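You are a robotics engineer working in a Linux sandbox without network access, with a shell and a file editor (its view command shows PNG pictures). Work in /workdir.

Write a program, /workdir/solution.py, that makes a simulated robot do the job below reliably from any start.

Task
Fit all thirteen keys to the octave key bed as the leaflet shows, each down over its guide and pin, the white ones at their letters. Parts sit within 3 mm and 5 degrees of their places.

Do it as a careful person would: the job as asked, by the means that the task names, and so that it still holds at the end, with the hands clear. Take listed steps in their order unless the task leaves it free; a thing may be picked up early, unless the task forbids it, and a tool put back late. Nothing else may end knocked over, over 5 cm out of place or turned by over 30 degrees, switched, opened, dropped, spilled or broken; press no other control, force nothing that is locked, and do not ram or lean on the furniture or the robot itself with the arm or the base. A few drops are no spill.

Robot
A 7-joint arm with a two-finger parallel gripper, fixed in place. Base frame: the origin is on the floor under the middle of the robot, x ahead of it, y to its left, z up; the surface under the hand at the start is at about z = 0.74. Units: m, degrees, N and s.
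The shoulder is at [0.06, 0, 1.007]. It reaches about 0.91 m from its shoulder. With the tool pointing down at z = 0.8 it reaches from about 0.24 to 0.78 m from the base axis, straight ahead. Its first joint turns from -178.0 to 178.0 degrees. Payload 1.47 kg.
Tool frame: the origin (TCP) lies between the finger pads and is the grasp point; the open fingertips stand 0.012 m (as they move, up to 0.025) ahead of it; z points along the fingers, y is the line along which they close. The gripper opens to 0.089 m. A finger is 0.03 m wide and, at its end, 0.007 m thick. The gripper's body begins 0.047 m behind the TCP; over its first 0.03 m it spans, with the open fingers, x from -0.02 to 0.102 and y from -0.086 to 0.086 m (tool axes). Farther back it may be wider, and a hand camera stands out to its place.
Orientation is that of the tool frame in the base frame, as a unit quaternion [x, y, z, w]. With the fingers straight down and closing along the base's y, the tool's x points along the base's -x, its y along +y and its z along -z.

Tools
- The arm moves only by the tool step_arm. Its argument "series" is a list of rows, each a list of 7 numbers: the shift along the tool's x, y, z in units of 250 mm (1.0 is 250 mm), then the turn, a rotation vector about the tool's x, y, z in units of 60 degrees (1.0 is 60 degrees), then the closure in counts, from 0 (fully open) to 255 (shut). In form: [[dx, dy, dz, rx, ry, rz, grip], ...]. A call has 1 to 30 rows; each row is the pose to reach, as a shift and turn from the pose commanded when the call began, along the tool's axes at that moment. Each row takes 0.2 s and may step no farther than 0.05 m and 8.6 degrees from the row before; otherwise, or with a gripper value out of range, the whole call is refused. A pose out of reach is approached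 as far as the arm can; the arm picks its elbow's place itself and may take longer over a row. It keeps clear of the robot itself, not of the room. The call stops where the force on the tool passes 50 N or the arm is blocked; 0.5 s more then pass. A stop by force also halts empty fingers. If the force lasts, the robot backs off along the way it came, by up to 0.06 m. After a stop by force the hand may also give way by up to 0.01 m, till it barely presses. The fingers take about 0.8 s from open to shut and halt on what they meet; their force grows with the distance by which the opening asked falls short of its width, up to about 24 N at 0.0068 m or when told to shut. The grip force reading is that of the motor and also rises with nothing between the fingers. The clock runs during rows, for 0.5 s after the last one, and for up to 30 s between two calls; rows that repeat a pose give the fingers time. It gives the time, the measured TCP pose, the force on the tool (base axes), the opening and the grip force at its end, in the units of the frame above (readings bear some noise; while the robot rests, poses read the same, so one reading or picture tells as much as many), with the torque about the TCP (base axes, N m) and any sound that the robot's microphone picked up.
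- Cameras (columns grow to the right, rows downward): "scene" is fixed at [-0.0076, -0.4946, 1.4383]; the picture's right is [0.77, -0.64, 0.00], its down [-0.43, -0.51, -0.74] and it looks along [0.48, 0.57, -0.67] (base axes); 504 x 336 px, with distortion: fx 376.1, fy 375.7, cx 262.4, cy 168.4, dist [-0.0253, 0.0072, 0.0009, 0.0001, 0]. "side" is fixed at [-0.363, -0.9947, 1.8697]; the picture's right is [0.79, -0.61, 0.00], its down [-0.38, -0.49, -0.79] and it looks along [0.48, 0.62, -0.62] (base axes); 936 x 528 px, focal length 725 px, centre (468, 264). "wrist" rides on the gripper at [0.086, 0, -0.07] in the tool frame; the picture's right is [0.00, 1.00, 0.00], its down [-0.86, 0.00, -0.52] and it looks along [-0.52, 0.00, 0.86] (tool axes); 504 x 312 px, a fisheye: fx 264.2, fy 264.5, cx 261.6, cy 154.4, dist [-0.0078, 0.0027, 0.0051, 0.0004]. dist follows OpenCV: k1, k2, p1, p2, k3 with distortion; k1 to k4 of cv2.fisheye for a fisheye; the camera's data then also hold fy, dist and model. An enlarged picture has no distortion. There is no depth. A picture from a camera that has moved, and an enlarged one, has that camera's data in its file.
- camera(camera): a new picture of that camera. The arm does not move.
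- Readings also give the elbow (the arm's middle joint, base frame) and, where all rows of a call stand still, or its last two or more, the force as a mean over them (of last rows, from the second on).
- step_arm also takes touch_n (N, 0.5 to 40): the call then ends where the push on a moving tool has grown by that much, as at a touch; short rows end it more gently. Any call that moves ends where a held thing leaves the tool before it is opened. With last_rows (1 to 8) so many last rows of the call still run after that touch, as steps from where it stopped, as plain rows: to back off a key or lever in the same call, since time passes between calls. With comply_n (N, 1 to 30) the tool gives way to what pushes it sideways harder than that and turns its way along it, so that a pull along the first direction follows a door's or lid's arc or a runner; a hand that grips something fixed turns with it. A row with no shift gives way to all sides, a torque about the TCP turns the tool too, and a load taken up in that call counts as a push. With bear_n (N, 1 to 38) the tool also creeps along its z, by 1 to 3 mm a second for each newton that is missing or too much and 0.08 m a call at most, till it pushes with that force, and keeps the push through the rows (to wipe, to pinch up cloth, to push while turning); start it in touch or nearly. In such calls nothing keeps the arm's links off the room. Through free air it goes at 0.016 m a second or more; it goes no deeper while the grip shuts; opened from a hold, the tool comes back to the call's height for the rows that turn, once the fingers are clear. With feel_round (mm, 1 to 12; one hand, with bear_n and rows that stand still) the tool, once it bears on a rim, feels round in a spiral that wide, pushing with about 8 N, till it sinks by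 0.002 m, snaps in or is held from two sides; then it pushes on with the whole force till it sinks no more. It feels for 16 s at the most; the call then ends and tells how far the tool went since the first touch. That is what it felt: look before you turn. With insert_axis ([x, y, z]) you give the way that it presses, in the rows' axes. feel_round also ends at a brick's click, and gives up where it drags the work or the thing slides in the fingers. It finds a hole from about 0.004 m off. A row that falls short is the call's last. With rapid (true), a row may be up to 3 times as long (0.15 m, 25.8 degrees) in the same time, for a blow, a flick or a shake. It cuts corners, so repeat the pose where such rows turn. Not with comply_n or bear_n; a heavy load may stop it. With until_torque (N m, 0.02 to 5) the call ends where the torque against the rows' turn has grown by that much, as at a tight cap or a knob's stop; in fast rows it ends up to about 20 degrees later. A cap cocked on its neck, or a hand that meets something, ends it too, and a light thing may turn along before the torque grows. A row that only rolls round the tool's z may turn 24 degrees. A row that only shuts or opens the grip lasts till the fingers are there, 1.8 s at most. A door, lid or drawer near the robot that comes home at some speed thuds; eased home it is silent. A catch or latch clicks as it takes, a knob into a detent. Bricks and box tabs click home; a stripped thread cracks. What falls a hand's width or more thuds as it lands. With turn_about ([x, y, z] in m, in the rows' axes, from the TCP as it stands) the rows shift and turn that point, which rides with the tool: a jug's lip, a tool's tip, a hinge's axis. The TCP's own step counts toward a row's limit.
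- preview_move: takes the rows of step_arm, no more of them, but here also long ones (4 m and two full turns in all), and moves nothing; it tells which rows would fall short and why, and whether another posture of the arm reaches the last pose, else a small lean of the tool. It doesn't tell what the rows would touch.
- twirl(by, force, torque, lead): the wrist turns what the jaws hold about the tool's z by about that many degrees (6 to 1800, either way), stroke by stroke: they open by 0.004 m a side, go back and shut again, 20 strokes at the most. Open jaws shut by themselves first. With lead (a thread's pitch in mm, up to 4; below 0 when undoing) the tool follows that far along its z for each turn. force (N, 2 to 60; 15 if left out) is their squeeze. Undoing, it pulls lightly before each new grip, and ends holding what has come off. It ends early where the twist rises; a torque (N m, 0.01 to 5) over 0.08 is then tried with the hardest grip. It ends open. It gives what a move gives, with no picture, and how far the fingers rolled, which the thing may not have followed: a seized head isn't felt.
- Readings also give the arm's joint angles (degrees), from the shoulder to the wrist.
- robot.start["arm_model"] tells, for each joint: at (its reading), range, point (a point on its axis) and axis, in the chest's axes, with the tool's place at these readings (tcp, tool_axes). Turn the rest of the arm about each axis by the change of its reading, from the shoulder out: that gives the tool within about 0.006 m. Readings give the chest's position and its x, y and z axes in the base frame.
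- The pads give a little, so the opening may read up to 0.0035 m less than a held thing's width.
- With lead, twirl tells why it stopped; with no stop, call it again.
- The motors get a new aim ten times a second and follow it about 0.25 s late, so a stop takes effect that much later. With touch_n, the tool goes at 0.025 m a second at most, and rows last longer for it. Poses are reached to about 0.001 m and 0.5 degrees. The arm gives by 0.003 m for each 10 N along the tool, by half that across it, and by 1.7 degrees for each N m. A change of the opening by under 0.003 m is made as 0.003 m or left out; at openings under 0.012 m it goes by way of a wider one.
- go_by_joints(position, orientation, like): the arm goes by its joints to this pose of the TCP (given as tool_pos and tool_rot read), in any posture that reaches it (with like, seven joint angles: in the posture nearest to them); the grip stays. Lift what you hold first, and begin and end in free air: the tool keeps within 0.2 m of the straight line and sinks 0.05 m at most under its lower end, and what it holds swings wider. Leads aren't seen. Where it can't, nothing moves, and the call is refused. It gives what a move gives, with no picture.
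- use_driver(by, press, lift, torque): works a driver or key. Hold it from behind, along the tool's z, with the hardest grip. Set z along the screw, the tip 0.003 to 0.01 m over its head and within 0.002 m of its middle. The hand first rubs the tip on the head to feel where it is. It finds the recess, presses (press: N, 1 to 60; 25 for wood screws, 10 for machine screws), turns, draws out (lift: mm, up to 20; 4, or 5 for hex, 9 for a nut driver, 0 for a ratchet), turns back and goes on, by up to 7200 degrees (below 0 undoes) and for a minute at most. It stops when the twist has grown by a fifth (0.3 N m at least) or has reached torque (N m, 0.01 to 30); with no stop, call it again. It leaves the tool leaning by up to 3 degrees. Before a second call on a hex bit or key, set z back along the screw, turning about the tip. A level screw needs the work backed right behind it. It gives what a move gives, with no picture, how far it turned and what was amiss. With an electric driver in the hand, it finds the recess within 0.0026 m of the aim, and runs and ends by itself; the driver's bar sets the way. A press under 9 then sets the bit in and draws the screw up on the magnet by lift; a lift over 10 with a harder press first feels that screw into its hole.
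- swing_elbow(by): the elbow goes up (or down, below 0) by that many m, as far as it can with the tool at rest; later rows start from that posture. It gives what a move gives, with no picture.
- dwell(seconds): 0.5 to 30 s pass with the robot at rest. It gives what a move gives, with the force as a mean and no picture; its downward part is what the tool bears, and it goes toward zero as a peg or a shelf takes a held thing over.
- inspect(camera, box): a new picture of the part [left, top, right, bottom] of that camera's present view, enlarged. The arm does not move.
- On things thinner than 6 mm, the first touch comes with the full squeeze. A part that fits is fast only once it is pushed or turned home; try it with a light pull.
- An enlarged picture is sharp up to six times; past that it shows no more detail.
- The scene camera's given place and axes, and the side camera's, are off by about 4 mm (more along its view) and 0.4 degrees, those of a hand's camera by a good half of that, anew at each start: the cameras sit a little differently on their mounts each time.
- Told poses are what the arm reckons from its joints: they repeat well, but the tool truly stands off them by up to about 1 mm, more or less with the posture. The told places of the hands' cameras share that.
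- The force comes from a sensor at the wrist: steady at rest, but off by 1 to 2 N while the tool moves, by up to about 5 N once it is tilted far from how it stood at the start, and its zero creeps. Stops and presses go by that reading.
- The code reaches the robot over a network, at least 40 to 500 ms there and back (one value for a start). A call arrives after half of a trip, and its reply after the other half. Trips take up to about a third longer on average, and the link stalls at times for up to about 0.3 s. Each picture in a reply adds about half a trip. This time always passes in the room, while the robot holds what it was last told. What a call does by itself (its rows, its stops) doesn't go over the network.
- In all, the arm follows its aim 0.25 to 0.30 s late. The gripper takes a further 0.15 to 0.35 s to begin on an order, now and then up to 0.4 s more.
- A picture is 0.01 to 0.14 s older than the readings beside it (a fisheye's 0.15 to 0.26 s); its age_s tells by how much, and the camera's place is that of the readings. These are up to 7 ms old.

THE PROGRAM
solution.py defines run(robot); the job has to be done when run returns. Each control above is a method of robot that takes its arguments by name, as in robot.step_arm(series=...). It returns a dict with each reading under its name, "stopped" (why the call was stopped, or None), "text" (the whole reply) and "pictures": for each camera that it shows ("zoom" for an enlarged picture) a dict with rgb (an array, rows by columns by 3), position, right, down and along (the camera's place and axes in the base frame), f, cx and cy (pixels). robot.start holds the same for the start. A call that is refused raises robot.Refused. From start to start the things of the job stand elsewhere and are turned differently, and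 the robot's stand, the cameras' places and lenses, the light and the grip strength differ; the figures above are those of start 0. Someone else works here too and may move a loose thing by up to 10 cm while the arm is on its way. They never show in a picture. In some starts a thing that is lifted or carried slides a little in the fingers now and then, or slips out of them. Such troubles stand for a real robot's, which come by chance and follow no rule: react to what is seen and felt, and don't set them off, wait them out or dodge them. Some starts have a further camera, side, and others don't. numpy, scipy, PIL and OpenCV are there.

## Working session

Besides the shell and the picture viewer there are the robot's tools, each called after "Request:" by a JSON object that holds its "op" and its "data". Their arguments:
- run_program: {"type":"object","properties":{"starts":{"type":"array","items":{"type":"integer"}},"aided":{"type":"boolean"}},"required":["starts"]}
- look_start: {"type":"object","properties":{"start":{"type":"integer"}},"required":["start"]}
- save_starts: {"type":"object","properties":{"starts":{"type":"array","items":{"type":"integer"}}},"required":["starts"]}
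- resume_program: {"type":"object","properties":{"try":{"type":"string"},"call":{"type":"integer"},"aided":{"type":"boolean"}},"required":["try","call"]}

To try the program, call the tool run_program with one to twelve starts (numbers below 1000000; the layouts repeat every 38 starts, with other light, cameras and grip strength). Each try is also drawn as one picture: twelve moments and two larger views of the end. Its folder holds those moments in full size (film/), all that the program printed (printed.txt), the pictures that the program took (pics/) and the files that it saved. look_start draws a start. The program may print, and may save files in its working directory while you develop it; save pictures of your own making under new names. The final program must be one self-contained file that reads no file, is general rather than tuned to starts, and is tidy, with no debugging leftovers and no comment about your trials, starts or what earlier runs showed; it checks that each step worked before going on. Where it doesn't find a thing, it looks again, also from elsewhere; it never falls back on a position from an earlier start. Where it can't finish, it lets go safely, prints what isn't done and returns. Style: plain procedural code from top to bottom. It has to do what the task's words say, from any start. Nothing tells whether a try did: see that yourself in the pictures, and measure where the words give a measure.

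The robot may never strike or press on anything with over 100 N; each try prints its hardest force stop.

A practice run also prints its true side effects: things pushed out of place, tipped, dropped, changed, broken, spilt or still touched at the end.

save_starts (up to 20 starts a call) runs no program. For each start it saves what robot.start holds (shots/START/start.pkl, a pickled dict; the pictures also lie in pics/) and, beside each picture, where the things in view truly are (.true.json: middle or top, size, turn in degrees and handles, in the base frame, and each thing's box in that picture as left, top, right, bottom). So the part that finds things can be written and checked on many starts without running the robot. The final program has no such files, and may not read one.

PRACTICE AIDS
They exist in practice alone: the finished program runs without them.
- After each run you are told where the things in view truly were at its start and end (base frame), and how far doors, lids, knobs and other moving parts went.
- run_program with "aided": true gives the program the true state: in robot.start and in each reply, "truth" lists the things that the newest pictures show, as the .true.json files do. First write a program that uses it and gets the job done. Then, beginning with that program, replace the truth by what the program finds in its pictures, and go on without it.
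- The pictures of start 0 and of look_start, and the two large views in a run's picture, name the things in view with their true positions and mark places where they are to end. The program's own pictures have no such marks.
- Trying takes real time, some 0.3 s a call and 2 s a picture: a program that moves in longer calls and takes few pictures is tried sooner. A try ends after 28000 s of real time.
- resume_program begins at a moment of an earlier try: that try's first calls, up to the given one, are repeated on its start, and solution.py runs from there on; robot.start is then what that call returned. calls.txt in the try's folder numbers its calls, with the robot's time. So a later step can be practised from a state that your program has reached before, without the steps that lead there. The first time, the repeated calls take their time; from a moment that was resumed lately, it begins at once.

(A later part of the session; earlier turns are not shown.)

```bash
cd /workdir; cat src/p3_arm.py src/p4_survey.py
```

```text
# ---------------------------------------------------------------- moving the arm

def call(control, **arguments):
    world["calls"] = world.get("calls", 0) + 1  #DBG
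    reply = getattr(world["robot"], control)(**arguments)
    if "tool_pos" in reply:
        world["reading"] = reply
    return reply


def tool_now():
    pose = shift(*np.array(world["reading"]["tool_pos"]) * 1000)
    pose[:3, :3] = Rotation.from_quat(world["reading"]["tool_rot"]).as_matrix()
    return pose


def between(start, end, share):
    return start @ twist(untwist(inv(start) @ end) * share)


def follow(path, rest=1, **options):
    """Send the tool through these poses; returns whether it went all the way."""
    path = list(path) + [path[-1]] * rest
    for first in range(0, len(path), 30):
        part, start = path[first:first + 30], world["aim"]
        rows = [untwist(inv(start) @ pose) / (250, 250, 250, 60, 60, 60) for pose in part]
        reply = call("step_arm", series=[[*map(float, row), world["closure"]] for row in rows], **options)
        miss = untwist(inv(part[-1]) @ tool_now())
        log("follow", len(part), options, "miss", miss, "q", reply["joint angles"], "F", reply["contact_force"], reply["ft_torque"], "op", reply["opening"], reply["stopped"] or "", level=1 if reply["stopped"] or norm(miss) > 2 else 2)  #DBG
        if set(reply) - _LOG["keys"]: log("TEXT", {k: reply[k] for k in set(reply) - _LOG["keys"]})  #DBG
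        arrived = not reply["stopped"] and norm(miss[:3]) < 6 and norm(miss[3:]) < 3
        world["aim"] = part[-1] if arrived else tool_now()
        if "as much as was asked" in (reply["stopped"] or ""):
            way = (part[-1] - start)[:3, 3]
            world["aim"] = between(start, part[-1], (tool_now() - start)[:3, 3] @ way / (way @ way + 1e-9))
        if world["held"] and (opening_now() < 6 or "left the" in (reply["stopped"] or "")):
            world["lost"], world["held"] = world["held"] | {"pose": tool_now() @ world["held"]["pose"]}, None
            raise Trouble("the key slipped out of the fingers")
        if not arrived:
            return False
    return True


def straight(goal, step=45.0, rest=1, **options):
    way = untwist(inv(world["aim"]) @ goal)
    count = int(max(norm(way[:3]) / step, norm(way[3:]) / 8)) + 1
    return follow([between(world["aim"], goal, (i + 1) / count) for i in range(count)], rest, **options)


def set_opening(opening):
    world["closure"] = int(np.clip(round((FULL_OPENING - opening) / 0.348), 0, 255))


def move_fingers(opening):
    set_opening(opening)
    follow([world["aim"]], 2)


def to_polar(pose):
    """Radius and azimuth about the shoulder, height, two angles of lean, and the spin about the tool's axis."""
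    offset = pose[:3, 3] - SHOULDER
    local = turn("z", -heading(offset)) @ pose @ turn("x", 180)
    lean = np.array([-local[1, 2], local[0, 2]])
    lean *= np.degrees(np.arctan2(norm(lean), local[2, 2])) / (norm(lean) + 1e-12)
    spin = heading((twist(np.r_[0, 0, 0, -lean, 0]) @ local)[:, 0])
    return np.r_[norm(offset[:2]), heading(offset), pose[2, 3], lean, spin]


def from_polar(polar):
    radius, azimuth, height, lean_x, lean_y, spin = polar
    return (shift(*SHOULDER[:2]) @ turn("z", azimuth) @ shift(radius, 0, height)
            @ twist((0, 0, 0, lean_x, lean_y, 0)) @ turn("z", spin) @ turn("x", 180))


def wrist_of(pose):
    """The wrist's centre, from the shoulder."""
    back = pose[:3, 3] - WRIST_BACK * pose[:3, 2] - SHOULDER
    across = back - (back @ pose[:3, 2]) * pose[:3, 2]
    return back - WRIST_SIDE * across / (norm(across) + 1e-9)


def in_reach(pose, spare=12.0):
    wrist = wrist_of(pose)
    return 115 < norm(wrist) < ARM_SPAN - spare and norm(wrist[:2]) > 90 and norm((pose[:3, 3] - SHOULDER)[:2]) > 150


def forearm_points(pose):
    wrist = wrist_of(pose)
    span = norm(wrist)
    along = min((span ** 2 + UPPER_ARM ** 2 - (ARM_SPAN - UPPER_ARM) ** 2) / (2 * span), UPPER_ARM)
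    up = np.cross(wrist, np.cross((0, 0, 1), wrist))
    elbow = wrist * along / span + up / norm(up) * np.sqrt(max(UPPER_ARM ** 2 - along ** 2, 0))
    return SHOULDER + np.linspace(wrist, elbow, 8)


def tall_things():
    leaflet = [] if world["leaflet"] is None else [placed_at(world["leaflet"], LEAFLET["solids"])]
    return joined(leaflet + ([] if world["wall"] is None else [world["wall"]]))


def room_for(pose, points, solids):
    """The least gap between the hand's points and the solids or the table; wall and leaflet count 12 mm nearer."""
    points, tall = apply(pose, points), tall_things()
    low = points[points[:, 2] < world["table"] + 110]
    return min(gap(low, solids).min(initial=99), points[:, 2].min() - world["table"] - world["headroom"],
               gap(points, tall).min() - 12, gap(forearm_points(pose), tall).min() - 55)


def carried_points():
    points = hand_points(FULL_OPENING - 0.348 * world["closure"] if not world["held"] else opening_now())
    if world["held"]:
        points = np.vstack([points, apply(world["held"]["pose"], world["held"]["model"]["skin"])])
    return points


def polar_path(corners):
    path = []
    for start, end in zip(corners, corners[1:]):
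        change = end - start
        length = norm((change[0], np.radians(change[1]) * max(start[0], end[0]), change[2]))
        angle = max(abs(change[1] + change[5]), abs(change[1]) / 2) + norm(change[3:5])
        count = int(max(length / 42, angle / 7.5)) + 1
        if length + angle > 0.01:
            path += [from_polar(start + change * (i + 1) / count) for i in range(count)]
    return path


def travel(goal):
    """Go to a pose in free air, round the leaflet and along the wall, without winding the wrist up."""
    start, end = to_polar(world["aim"]), to_polar(goal)
    wrist_turn = -world["reading"]["joint angles"][6]
    start[5] = wrist_turn + wrap(start[5] - wrist_turn)
    nearest = start[5] + wrap(end[5] - start[5])
    if abs(nearest) < 188 and abs(nearest - start[5]) < 45:
        end[5] = nearest
    points, solids = carried_points(), things(thin=True)
    needed = min(12.0, room_for(world["aim"], points, solids) - 1, room_for(goal, points, solids) - 1)
    routes = [[start, end]]
    for rise, pull in itertools.product((0, 40, 120), (0, 70, 160, 280)):
        corners = [start.copy(), start.copy(), end.copy(), end.copy()]
        for corner in corners:
            corner[2] = max(start[2], end[2]) + rise
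        for corner in corners[1:3]:
            corner[0] = min(corner[0], max(max(start[0], end[0]) - pull, 300))
        routes += [[start, *corners, end], [start, *corners[1:3], end]]
    for route in routes:
        path = polar_path(route) or [goal]
        if all(in_reach(pose, 4) and room_for(pose, points, solids) >= needed for pose in path[:-1]):
            break
    else:
        raise Trouble("no free way for the hand")
    log("travel", to_polar(goal), len(route), len(path))  #DBG
    if not follow(path, 2):
        raise Trouble("the arm did not get where it was sent")
    log("  miss", untwist(inv(goal) @ tool_now()), world["reading"]["joint angles"])  #DBG
    world["aim"] = between(world["aim"], tool_now(), 0.3)


def rise(height):
    """Go straight up, or as nearly so as the arm's reach allows."""
    goal = shift(z=height) @ world["aim"]
    while not in_reach(goal, 5) and to_polar(goal)[0] > 400:
        goal = from_polar(to_polar(goal) - (3, 0, 0, 0, 0, 0))
    straight(goal, 25)


# ---------------------------------------------------------------- looking

def hand_view(picture):
    """The tool's readings are noisy, so the camera's told place on the hand is a mean over the pictures."""
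    world["mounts"].append(untwist(inv(tool_now()) @ told_pose(picture)))
    if len(world["mounts"]) < 25:
        world["mount"] = twist(np.mean(world["mounts"], 0))
    return make_view(picture)


def wide_look():
    return hand_view(call("camera", camera="wrist")["pictures"]["wrist"])


def close_look(points=None):
    """An enlarged picture of the hand camera: of these points, or of the middle of its view."""
    lens = world["lens"]
    size = np.array(lens["rgb"].shape[1::-1])
    low, high = np.array([lens["cx"] - 127, 2]), np.array([lens["cx"] + 127, 250])
    if points is not None:
        spots = project(lens, apply(inv(tool_now() @ world["mount"] @ world["eye"]), points))
        low, high = np.clip(spots.min(0) - 8, (60, 0), size - 120), np.clip(spots.max(0) + 8, 120, size - (60, 0))
    corners = [int(value) for value in (*low, *np.maximum(high, low + 40))]
    return hand_view(call("inspect", camera="wrist", box=corners)["pictures"]["zoom"])


def viewpoint(target, distance, spin=0.0, pitch=31.0, roll=0.0):
    """A free pose that has the target a little over the middle of the picture, as near the wish as can be."""
    points, solids = carried_points(), things(thin=True)
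    azimuth = heading(target - SHOULDER)
    changes = grid((0, -30, 30, -60, 60, -90, 90), (0, -15, 15, -30, 30), (0, -15, 15, -30, 30), (0, -40, 40))
    for change in sorted(changes, key=lambda change: norm(change * (0.4, 1, 1, 0.4))):
        pose = (shift(*target) @ turn("z", azimuth + spin + change[0]) @ turn("x", 180 + roll + change[2])
                @ turn("y", pitch + change[1]))
        sight = (pose @ world["mount"] @ turn("x", 7))[:3, 2]
        pose = shift(*(-sight * (distance + change[3]))) @ pose @ shift(*-world["mount"][:3, 3])
        if (in_reach(pose, 20) and norm(wrist_of(pose)) > 185 and abs(to_polar(pose)[5]) < 160
                and room_for(pose, points, solids) > 25):
            return pose
    return None


def look_from(target, distance, spin=0.0, pitch=31.0, roll=0.0):
    """Bring the camera to a viewpoint, if there is one that it can get to."""
    pose = viewpoint(np.array(target, float), distance, spin, pitch, roll)
    if pose is None:
        return False
    try:
        travel(pose)
    except Trouble as trouble:
        log("look_from", trouble)  #DBG
        return False
    return True


# ---------------------------------------------------------------- getting to know the table

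def locate_bed():
    """Find the felt in the scene picture, or else with the hand camera, and then the bed from above."""
    hints = [felt_place(make_view(world["robot"].start["pictures"]["scene"], False))]
    for azimuth in (None, 20, -15, 55):
        if azimuth is not None and look_from(apply(turn("z", azimuth), (430, 0, world["table"])), 480):
            hints = [felt_place(wide_look())]
        if hints[0] is None or not look_from(hints[0], 440):
            continue
        view = close_look()
        world["bed"] = find_bed(view, hints[0], 40)
        keep("bed", view, [(BED, world["bed"], joined([]))] if world["bed"] is not None else [])  #DBG
        if world["bed"] is not None:
            return
    raise Trouble("the key bed was not found")


def locate_leaflet_and_wall():
    """Until the leaflet is found, the hand stays higher than its top."""
    frame, views = table_frame(), []
    for ahead, aside in ((190, -150), (190, 110), (260, 0), (90, 0)):
        place = apply(frame, (ahead, aside, 0))
        if look_from(place, 500, wrap(heading(frame[:, 0]) - heading(place - SHOULDER)), 42):
            views.append(wide_look())
        if len(views) > 1:
            world["leaflet"], world["wall"] = find_leaflet(views), find_wall(views)
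        if world["leaflet"] is not None:
            break
    world["headroom"] = 0.0
    for view in views: keep("leaflet", view, [(LEAFLET, world["leaflet"], joined([]))] if world["leaflet"] is not None else [])  #DBG
    log("leaflet", world["leaflet"] is not None and untwist(world["leaflet"] @ shift(0, 96.5)), "wall", world["wall"] is not None and world["wall"][0, 2])  #DBG


def calibrate():
    """Find how the hand camera truly sits, and the table's height, from pictures of the bed."""
    sightings = []
    for spin, pitch, roll in ((0, 52, 0), (-75, 5, 0), (-30, 25, 24), (0, 5, 0), (30, 25, -24), (75, 5, 0), (100, 35, 0)):
        if not look_from(world["bed"][:3, 3] + (0, 0, 25), 290, spin, pitch, roll):
            continue
        view = close_look(apply(world["bed"], BED["corners"]))
        pose, support = fit_bed(view, world["bed"], 12)
        pose, support, count = refine(view, BED, pose, (5, 5, 5, 2, 2, 2), joined([]), (2, 1.5, 1.25, 1.25))
        log("calibration view", support, count, untwist(inv(world["bed"]) @ pose))  #DBG
        keep("calib", view, [(BED, pose, joined([]))])  #DBG
        if support > 0.7 and count > 150:
            sightings.append((view["told"], apply(inv(view["camera"]) @ pose, BED["corners"])))
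    if len(sightings) < 4:
        raise Trouble("the key bed was not seen well enough")

    def bed_at(values):
        return world["bed"] @ twist(values[6:])

    def misses(values):
        corners = apply(bed_at(values), BED["corners"])
        seen = [apply(told @ twist(values[:6]), points) - corners for told, points in sightings]
        return np.r_[np.ravel(seen) / 0.5, values[:6] / (4, 4, 4, 0.4, 0.4, 0.4)]

    values = least_squares(misses, np.zeros(12), loss="soft_l1").x
    log("eye", values[:6], "bed", untwist(bed_at(values)), "rms", 0.5 * np.sqrt(np.mean(misses(values)[:-6].reshape(-1, 24) ** 2, 1)))  #DBG
    world["eye"], world["bed"], world["doubt"] = twist(values[:6]), bed_at(values), 0.5
    world["table"] = world["bed"][2, 3]


def note_keys(view):
    """Add the keys of this picture to the loose keys that are known."""
    fitted = [seat["model"] for seat in world["fitted"]] + ([world["held"]["model"]] if world["held"] else [])
    found = [key for key in keys_in(view) if key["model"] is SHARP or not any(key["model"] is m for m in fitted)]
    keep("keys", view, [(key["model"], key["pose"], joined([])) for key in found])  #DBG
    for key in found:
        rivals = [old for old in world["loose"] if norm((old["pose"] - key["pose"])[:3, 3]) < 20
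                  or (old["model"] is key["model"] and key["model"] is not SHARP)]
        for old in rivals:
            if old["model"] is key["model"] and old["round"] == world["round"] and old["score"] > key["score"]:
                if norm((old["pose"] - key["pose"])[:3, 3]) < 20:
                    break
            elif old["model"] is not key["model"] and old["round"] == world["round"] and old["score"] > key["score"]:
                break
        else:
            world["loose"] = [old for old in world["loose"] if not any(old is rival for rival in rivals)]
            world["loose"].append(key | {"round": world["round"]})
    world["ground"] += [key["pose"][:2, 3] for key in found]
    log("keys", [(k["model"]["name"], round(k["score"], 2), *np.round(k["pose"][:2, 3]).astype(int).tolist(), round(heading(k["pose"][:, 0]))) for k in found])  #DBG


def keys_missing():
    """How many of the keys that are not yet fitted or held have not been seen."""
    known = [thing["model"] for thing in world["loose"] + world["fitted"] + [world["held"]] if thing]
    return (sum(not any(model is white for model in known) for white in WHITES)
            + max(0, len(SHARP_X) - sum(model is SHARP for model in known)))


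def survey(first_places=(), at_least=1):
    """Look over the table, place by place, until all keys are accounted for."""
    world["round"] += 1
    set_opening(FULL_OPENING)
    frame = table_frame()
    places = [(-130, -230), (140, -240), (140, 240), (-130, 230), (-190, 0), (270, 300), (270, -300),
              (0, -330), (0, 330), (110, 0), (-270, -180), (-270, 180)]
    places = list(first_places) + list(apply(frame, np.c_[places, np.zeros(len(places))]))
    for count, place in enumerate(places):
        if count >= at_least and not keys_missing():
            return
        if look_from(place, 400, wrap(heading(frame[:, 0]) - heading(place - SHOULDER))):
            note_keys(close_look())
```

```bash
cd /workdir; cat src/p5_pick.py src/p6_place.py src/p7_run.py; cat src/dbg.py
```

```text
# ---------------------------------------------------------------- picking a key up

def grip_pose(model, along, flip=0, pitch=0, roll=0):
    """The tool's pose in the key's frame, and the key's width between the fingers."""
    left, right = (-5.75, 5.75) if model is SHARP else (-11.3, 11.3) if along < -15 else TAILS[model["white"]]
    height = 13.0 if model is SHARP and not roll else 11.6
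    pose = (shift((left + right) / 2, along, height) @ turn("z", 90 + flip) @ turn("x", 180)
            @ turn("y", pitch) @ turn("x", roll) @ shift(z=-tip_depth(right - left)))
    return pose, right - left


def usual_grip(model):
    return grip_pose(model, -18 if model is SHARP else -48)[0]


def grips(model):
    """The ways to take a key, the best first: (cost, along, flip, pitch, roll)."""
    places = {-18: 0, -27: 1, -8: 1, 3: 3, -36: 12, 22: 12} if model is SHARP else {
        -48: 0, -54: 1, -60: 2, -36: 12, -8: 12, 15: 13, 38: 16, 58: 20}
    return sorted((cost + 10 * (flip > 0) + (pitch != 0) * 8 + abs(pitch) / 3 + (roll != 0) * 10 + abs(roll) * 1.2,
                   along, flip, pitch, roll)
                  for (along, cost), flip, pitch, roll
                  in itertools.product(places.items(), (0, 180), spread(40, 10), spread(28, 7)))


def spin_is_fine(pose):
    """A stretched arm cannot make up with its elbow for the wrist's dead angle."""
    return abs(to_polar(pose)[5]) < 166 or norm(wrist_of(pose)) < 590


def plan_grip(key):
    """The best grip that is in reach and has room: (cost, tool pose in the key's frame, width, opening), or None."""
    solids, model, best = things(key, thin=True), key["model"], None
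    for cost, along, flip, pitch, roll in grips(model):
        if best and cost >= best[0]:
            break
        grip, width = grip_pose(model, along, flip, pitch, roll)
        pose = key["pose"] @ grip
        if not (in_reach(pose) and in_reach(shift(z=60) @ pose, 6) and spin_is_fine(pose)):
            continue
        for slack, penalty in ((5.0, 0), (3.5, 1), (2.2, 6)):
            opening = width / np.cos(np.radians(roll)) + 2 * slack + abs(roll) / 7
            points = hand_points(opening)
            if (not best or cost + penalty < best[0]) and all(
                    room_for(shift(z=height) @ pose, points, solids) > slack / 2.5 for height in (0, 12, 30, 60)):
                best = cost + penalty, grip, width, opening
    return best


def pose_over(pose, height, points):
    """A free pose that far over a grip pose, drawn in as much as reach and room demand."""
    solids = things(thin=True)
    for pull in range(0, 130, 6):
        over = from_polar(to_polar(pose) + (-pull, 0, height, 0, 0, 0))
        if in_reach(over, 8) and room_for(over, points, solids) > 3:
            return over
    raise Trouble("no room over the key")


def forget(key):
    world["loose"] = [other for other in world["loose"] if other is not key]


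def confirm(key):
    """Look at the key from where the hand is; returns whether it still lies, and points, as was thought."""
    model, solids = key["model"], things(key)
    view = close_look(apply(key["pose"], model["corners"] * (2.5, 1.15, 1)))
    ways = (0, 180) if model is SHARP and not key.get("sure") else (0,)
    fits = [fit_key(view, model, key["pose"] @ turn("z", way), 8, solids, False) for way in ways]
    pose, score = max(fits, key=lambda fit: fit[1])
    if score - fits[0][1] < 0.04:
        pose, score = fits[0]
    change = untwist(inv(key["pose"]) @ pose)
    log("confirm", model["name"], [round(fit[1], 2) for fit in fits], change)  #DBG
    keep("confirm", view, [(model, pose, solids)])  #DBG
    if score < 0.6:
        forget(key)
        world["lost"] = key
        raise Trouble("the key is not where it was")
    key["pose"] = pose
    return abs(change[5]) < 20


def take(key):
    """Grip a loose key and lift it."""
    for _ in range(3):
        plan = plan_grip(key)
        if not plan:
            raise Trouble("no way to grip the key")
        _, grip, width, opening = plan
        log("grip", key["model"]["name"], plan[0], untwist(grip), opening)  #DBG
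        set_opening(opening)
        travel(pose_over(key["pose"] @ grip, 85, hand_points(opening)))
        if confirm(key):
            break
        key["sure"] = True
    else:
        raise Trouble("the key does not lie still")
    _, grip, width, opening = plan_grip(key) or plan
    pose = key["pose"] @ grip
    set_opening(opening)
    travel(shift(z=42) @ pose)
    if not straight(pose, 14, touch_n=3):
        log("touch on the way down", untwist(inv(pose) @ tool_now()))  #DBG
        rise(70)
        forget(key)
        world["lost"] = key
        raise Trouble("the fingers met something on the way to the key")
    move_fingers(0)
    log("gripped", opening_now(), width, world["reading"]["gripper_force"], untwist(inv(pose) @ tool_now()))  #DBG
    forget(key)
    if abs(opening_now() - width + 0.3) > 1.6:
        move_fingers(opening)
        rise(70)
        world["lost"] = key
        raise Trouble("the fingers did not close on the key")
    in_hand = inv(between(world["aim"], tool_now(), 0.6)) @ key["pose"]
    world["held"] = {"model": key["model"], "pose": between_pads(in_hand, grip)}
    rise(world["table"] + 72 - key["pose"][2, 3])


def between_pads(pose, grip):
    """A key's pose in the hand after the pads have centred it and squared it to their faces."""
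    middle = apply(inv(grip), (grip[0, 3] + grip[0, 2] * 25, grip[1, 3] + grip[1, 2] * 25, KEY_HEIGHT / 2))
    across = np.sign(pose[1, 0]) * np.array([0, 1, 0])
    square = shift(*middle) @ twist(np.r_[0, 0, 0, np.degrees(np.cross(pose[:3, 0], across))]) @ shift(*-middle)
    squared = square @ pose
    centre = apply(squared, (grip[0, 3] + grip[0, 2] * tip_depth(20), 0, 0))
    return shift(y=-centre[1]) @ squared


def look_in_hand(view, solids):
    """Fit the held key in this picture and note its pose in the hand; returns the fit's score.

    One picture tells little about depth, so the known depth and pitch are kept unless the key has slid.
    """
    held = world["held"]
    model, start = held["model"], view["tool"] @ held["pose"]
    pose, support, count = refine(view, model, start, (0.5, 0.7, 0.08, 0.06, 0.2, 0.5), solids, (5, 4, 3, 2, 1.5, 1.25))
    loose = [refine(view, model, pose, (0.5, 3, 2, 3, 0.2, 0.5), solids, (3, 2, 1.5, 1.25))]
    log("in hand", model["name"], support, count, untwist(inv(start) @ pose), "free", loose[0][1], untwist(inv(pose) @ loose[0][0]))  #DBG
    if support < max(0.6, loose[0][1] - 0.2) or abs(untwist(inv(start) @ pose)[1]) > 1.0:
        pivot = apply(inv(held["pose"]), (0, 0, 20))
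        for angle in (0, -4, 4, -8, 8, -13, 13):
            guess = start @ shift(*pivot) @ turn("x", angle) @ shift(*-pivot)
            twists = grid(spread(0.6, 0.6), spread(9, 1), spread(6, 1), spread(2, 1), (0,), (0,))
            guess, _ = search(view, model, guess, twists, 0.9, solids)
            loose.append(refine(view, model, guess, (0.5, 3, 2, 3, 0.2, 0.5), solids, (5, 4, 3, 2, 1.5, 1.25)))
        pose, support, _ = max(loose, key=lambda fit: fit[1] - 0.004 * norm(untwist(inv(start) @ fit[0])))
        log("SLID", [round(fit[1], 2) for fit in loose], untwist(inv(start) @ pose))  #DBG
    if support > 0.55:
        held["pose"] = inv(view["tool"]) @ pose
        view["held"] = placed_at(pose, model["solids"])
    return support


def look_at_hand():
    return close_look(apply(tool_now(), grid((-22, 90), (-42, 42), (22,))))


def grip_suits_bed():
    """Whether the key sits in the fingers so that it can go into its seat."""
    model = world["held"]["model"]
    tips = world["held"]["pose"]
    tips = inv(tips) @ shift(z=tip_depth(opening_now()))
    tilt = np.degrees(np.arccos(np.clip(-tips[2, 2], -1, 1)))
    along = (-32, 10) if model is SHARP else (-64, -44)
    heights = (7, 17) if model is SHARP else (9, 16)
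    return (tips[1, 0] > 0 and tilt < 7 and along[0] < tips[1, 3] < along[1] and heights[0] < tips[2, 3] < heights[1])


def free_spot():
    """A place among the keys' old ones where the held key can be laid and then taken in the usual way."""
    held = world["held"]
    model, solids = held["model"], things(thin=True)
    ground = Delaunay(np.array(world["ground"] + list(apply(world["bed"], BED["corners"])[:, :2])))
    centre, here = world["bed"][:2, 3], tool_now()[:2, 3]
    places = grid(spread(360, 20), spread(360, 20)) + centre
    places = places[ground.find_simplex(places) >= 0]
    places = places[gap(np.c_[places, np.full(len(places), world["table"] + 10)], solids) > 30]
    places = sorted(places, key=lambda place: norm(place - centre) + 0.3 * norm(place - here))
    now, usual = hand_points(opening_now() + 10), hand_points(34)
    for margin in (25, 12, 5):
        for place, angle in itertools.product(places, (0, 45, -45, 90, -90, 135, -135)):
            pose = on_table(*place, heading(place - SHOULDER[:2]) + angle - 90)
            skin = apply(pose, model["skin"])
            if gap(skin, joined([solids, tall_things()])).min() < margin or (ground.find_simplex(skin[:, :2]) < 0).any():
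                continue
            tools = ((pose @ inv(held["pose"]), now), (pose @ usual_grip(model), usual))
            if all(in_reach(tool, 50) and to_polar(tool)[0] > 280 and abs(to_polar(tool)[5]) < 145
                   and room_for(shift(z=6) @ tool, points, solids) > 4
                   and room_for(shift(z=80) @ tool, points, solids) > 12 for tool, points in tools):
                return pose
    raise Trouble("no free place to lay the key down")


def lay_down():
    """Lay the held key upright on a free place of the table and let go of it."""
    spot = free_spot()
    log("lay down at", untwist(spot))  #DBG
    travel(shift(z=70) @ spot @ inv(world["held"]["pose"]))
    view = look_at_hand()
    look_in_hand(view, joined([]))
    keep("laying", view, [(world["held"]["model"], view["tool"] @ world["held"]["pose"], joined([]))])  #DBG
    held = world["held"]
    straight(shift(z=35) @ spot @ inv(held["pose"]), rest=0)
    straight(shift(z=-2.5) @ spot @ inv(held["pose"]), 10, touch_n=2.5)
    pose = tool_now() @ held["pose"]
    log("laid", untwist(inv(spot) @ pose))  #DBG
    if pose[2, 3] > world["table"] + 8:
        rise(60)
        raise Trouble("something lies where the key was to be laid")
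    world["held"] = None
    move_fingers(opening_now() + 10)
    world["loose"].append({"model": held["model"], "pose": on_table(*pose[:2, 3], heading(pose[:, 0])),
                           "score": 1.0, "round": world["round"], "sure": True})
    rise(70)


# ---------------------------------------------------------------- fitting a key to the bed

HOVER_Z = FELT_Z + SHARP_HEIGHT + 7
PIN_SEARCH = [(0, 0)] + [(radius * np.sin(angle), radius * np.cos(angle))
                         for radius, count in ((0.9, 6), (1.7, 10))
                         for angle in np.arange(count) * 2 * np.pi / count]


def over_seat(job):
    """The tool's pose for the key's underside at the job's height, with its head and tail set aside."""
    model, (across, along) = job["seat"]["model"], job["tail"]
    angle = np.degrees((job["head"] - across) / (model["hole"][1] - model["pocket"][1]))
    aside = (shift(across, along, job["height"] - FELT_Z) @ shift(*model["hole"]) @ turn("z", angle)
             @ shift(*-model["hole"]))
    return job["bed"] @ job["seat"]["pose"] @ aside @ inv(world["held"]["pose"])


def hole_and_pocket(job, tool):
    """How far the held key's pin hole and guide pocket stand beside their places, and their heights."""
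    model = job["seat"]["model"]
    points = np.array([model["hole"], model["pocket"]])
    return apply(inv(job["bed"] @ job["seat"]["pose"]) @ tool @ world["held"]["pose"], points) - points + (0, 0, FELT_Z)


def wrench(job):
    """Force and torque on the tool in the bed's axes, less what they were in free air."""
    axes, reading = job["bed"][:3, :3].T, world["reading"]
    return np.r_[axes @ reading.get("mean force", reading["contact_force"]), axes @ reading["ft_torque"]] - job["zero"]


def move_key(job, **changes):
    """Bring the key gently to a new height or offset; returns whether it got there without a touch."""
    job.update(changes)
    arrived = straight(over_seat(job), 2.5, 2, touch_n=3)
    log("   key", job["height"], np.array(job["tail"], float), job["head"], "is", hole_and_pocket(job, tool_now()).ravel(), "W", wrench(job), "" if arrived else "TOUCH")  #DBG
    return arrived


def look_at_seat(job):
    """One picture for both the key in the hand and the bed under it; returns the two fits' scores."""
    view = look_at_hand()
    key_seen = look_in_hand(view, things())
    solids = joined([view["held"], things(BED)])
    bed, _ = search(view, BED, world["bed"], level_twists(2, 2, 0, 0.4, 110), 0.4, solids)
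    bed, bed_seen, count = refine(view, BED, bed, (1.5, 1.5, 0.3, 0.05, 0.05, 0.15), solids, (3, 2, 1.5, 1.25))
    log("bed from here", bed_seen, count, untwist(inv(world["bed"]) @ bed), "aim", untwist(inv(world["aim"]) @ view["tool"]))  #DBG
    keep("seat", view, [(world["held"]["model"], view["tool"] @ world["held"]["pose"], things()), (BED, bed, solids)])  #DBG
    job["bed"], job["seen"] = bed, hole_and_pocket(job | {"bed": bed}, view["tool"])
    world["aim"] = between(world["aim"], view["tool"], 0.6)
    return key_seen, bed_seen


def release_height(job):
    """How low the key's underside can go before the opened fingers would meet its neighbours."""
    points, solids = hand_points(opening_now() + 4), things()
    points = points[points[:, 2] > 14]
    for height in np.arange(FELT_Z + 0.7, GUIDE_Z, 0.5):
        if gap(apply(over_seat(job | {"height": height}), points), solids).min() > 1.0:
            return height
    return GUIDE_Z


def line_up(job, height):
    """Come down to a height over the pin, and nudge the key until it stands as it should."""
    move_key(job, height=height)
    for _ in range(3):
        hole, pocket = hole_and_pocket(job, tool_now())
        if max(norm(hole[:2] - job["tail"]), abs(pocket[0] - job["head"])) < 0.75:
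            return
        world["aim"] = between(world["aim"], tool_now(), 0.4)
        move_key(job)


def rests_on_pin(job):
    return wrench(job)[3] > 0.055


def find_pin(job):
    """Let the tail down onto its pin and, while it rests on the tip, feel round for the hole."""
    job["height"] = PIN_Z - 1.8
    for tail in PIN_SEARCH:
        move_key(job, tail=np.array(tail, float))
        if not rests_on_pin(job) and job["height"] > PIN_Z - 3:
            move_key(job, height=PIN_Z - 3.5)
        if not rests_on_pin(job):
            return True
    return False


def pass_down(job, height, heads):
    """Lower the key along its pin, trying its head at these offsets; returns whether it got down."""
    above = job["height"]
    for head in heads:
        job["tail"] = job["tail"] + np.clip(0.2 * wrench(job)[:2], -0.6, 0.6)
        if abs(head - job["head"]) > 0.2 or job["height"] != above:
            move_key(job, height=above, head=head)
        if move_key(job, height=height) and wrench(job)[2] < 2:
            return True
    return False


def lower_key(job):
    """Lower the key over its pin, past its neighbour and over its guide; returns whether it went in."""
    beside = job["seat"]["model"]["white"] not in (None, 0)
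    job.update(tail=np.zeros(2), head=0.6 * beside)
    line_up(job, PIN_Z + 2.5)
    job["zero"] = job["zero"] + wrench(job)
    if not find_pin(job):
        return False
    if beside and not pass_down(job, GUIDE_Z + 1.8, (0.6, 1.4, 2.2, 0)):
        return False
    if not pass_down(job, GUIDE_Z - 2.5, (0, 0.8, -0.8, 1.5, -1.5)):
        return False
    job["tail"] = job["tail"] + np.clip(0.2 * wrench(job)[:2], -0.6, 0.6)
    move_key(job, height=release_height(job))
    look_at_seat(job)
    log("before letting go", job["seen"].ravel())  #DBG
    return job["seen"][0, 2] < PIN_Z - 7 and job["seen"][1, 2] < GUIDE_Z - 2


def seat_key(seat):
    """Put the held key into its seat and let go of it."""
    job = {"seat": seat, "bed": world["bed"], "height": HOVER_Z + 10, "head": 0.0, "tail": np.zeros(2),
           "zero": np.zeros(6)}
    travel(over_seat(job))
    for _ in range(3):
        job.update(height=HOVER_Z)
        straight(over_seat(job), 10, 2)
        key_seen, bed_seen = look_at_seat(job)
        if key_seen < 0.55 or not grip_suits_bed():
            raise Trouble("the key sits badly in the fingers")
        if bed_seen < 0.5:
            raise Trouble("the bed is not where it was")
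        job.update(height=HOVER_Z - 4, head=0.0, tail=np.zeros(2))
        straight(over_seat(job))
        if lower_key(job):
            break
    else:
        rise(45)
        raise Trouble("the key does not go into its seat")
    world["held"] = None
    move_fingers(opening_now() + 4.5)
    rise(55)
    world["fitted"].append(seat)


def check_seat(seat):
    """Whether the key is seen down in its seat."""
    model, pose = seat["model"], world["bed"] @ seat["pose"]
    view = close_look(apply(pose, model["corners"] * (2.5, 1.15, 1)))
    fitted, support, count = refine(view, model, pose, (1, 1, 3, 2, 1, 0.7), things(seat), (5, 4, 3, 2, 1.5, 1.25))
    log("seated", seat["name"], support, count, untwist(inv(pose) @ fitted))  #DBG
    keep("seated", view, [(model, fitted, things(seat))])  #DBG


# ---------------------------------------------------------------- the job

def next_key(model):
    """The loose key of this kind that is easiest to take."""
    for _ in range(2):
        keys = [key for key in world["loose"] if key["model"] is model]
        if keys:
            return min(keys, key=lambda key: (plan_grip(key) or (999,))[0] - 10 * key["score"])
        survey()
    raise Trouble("the key was not found")


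def fit(seat):
    for _ in range(6):
        try:
            if world["held"]:
                lay_down()
            if world["lost"]:
                place, world["lost"] = world["lost"]["pose"][:3, 3].copy(), None
                place[2] = world["table"]
                survey([place])
            take(next_key(seat["model"]))
            if grip_suits_bed():
                seat_key(seat)
                check_seat(seat)
                return True
        except Trouble as trouble:
            log("TROUBLE", seat["name"], trouble)  #DBG
    return False


def run(robot):
    start = robot.start
    world.update(robot=robot, reading=start, lens=start["pictures"]["wrist"], closure=0, eye=np.eye(4), doubt=5.0,
                 table=740.0, bed=None, leaflet=None, wall=None, loose=[], fitted=[], held=None, lost=None,
                 ground=[], round=0, mounts=[], headroom=275.0)
    world["aim"] = tool_now()
    hand_view(world["lens"])
    rise(max(0.0, 1120 - tool_now()[2, 3]))
    locate_bed()
    locate_leaflet_and_wall()
    calibrate()
    survey(at_least=4)
    for seat in SEATS:
        log("=====", seat["name"])  #DBG
        if not fit(seat):
            print("not fitted:", seat["name"])
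            break
    rise(60)
import os, pickle, time
_LOG = {"f": None, "level": 2, "n": 0, "t0": time.time(), "echo": False, "keys": {'ft_torque', 'gripper_force', 'tool_pos', 'opening', "joints allow a turn about the tool's z of", 'contact_force', 'stopped', 'chest axes', 'text', 'elbow', 'pictures', 't', 'joint angles', 'tool_rot', 'chest position', 'mean force', 'truth'} | {f"stopped in row {i}" for i in range(31)}}
np.set_printoptions(precision=2, suppress=True, linewidth=200, legacy="1.25")
def log(*a, level=1):
    if level > _LOG["level"]: return
    s = " ".join(f"{x:.2f}" if isinstance(x, (float, np.floating)) else str(x) for x in a)
    if _LOG["echo"]: print(s); return
    if _LOG["f"] is None: _LOG["f"] = open("log.txt", "w")
    r = world.get("reading") or {}
    _LOG["f"].write(f"[{r.get('t')}|{world.get('calls')}] {s}\n"); _LOG["f"].flush()
def overlay(view, items, sc=1.5):
    im = cv2.resize(np.uint8(255*(view["rgb"][:, :, ::-1]/255)**.8), None, fx=sc, fy=sc, interpolation=cv2.INTER_CUBIC)
    for model, pose, solids in items:
        _, spots, normal, mo = seen_edges(view, model, pose, solids)
        if not len(spots): continue
        u = max(1, .38 * pixels_per_mm(mo)); off, w = nearest_edges(view, spots, normal, 1.25 * u); off /= u
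        for p, ok in zip((spots + .5) * sc - .5, (abs(off) < .75) & (w > .15)):
            cv2.circle(im, (int(p[0] * 16), int(p[1] * 16)), 14, (0, 255, 0) if ok else (255, 0, 255), -1, cv2.LINE_AA, 4)
    return im
def keep(name, view, items=()):
    _LOG["n"] += 1
    os.makedirs("dbg", exist_ok=True)
    base = f"dbg/{_LOG['n']:03d}_{name.replace(' ', '_')}"
    cv2.imwrite(base + ".jpg", overlay(view, items))
    slim = {k: v for k, v in view.items() if k not in ("rgb", "log", "smooth", "slopes")}
    state = {k: world.get(k) for k in ("bed", "leaflet", "wall", "eye", "mount", "table", "doubt")}
    state["fitted"] = [s["name"] for s in world["fitted"]]
    state["loose"] = [(k["model"]["name"], k["pose"]) for k in world["loose"]]
    state["held"] = world["held"] and (world["held"]["model"]["name"], world["held"]["pose"])
    state["reading"] = {k: v for k, v in world["reading"].items() if k != "pictures"}
    pickle.dump((slim, [(m.get("name", "bed"), p, s) for m, p, s in items], state), open(base + ".pkl", "wb"))
    log("kept", base)
```

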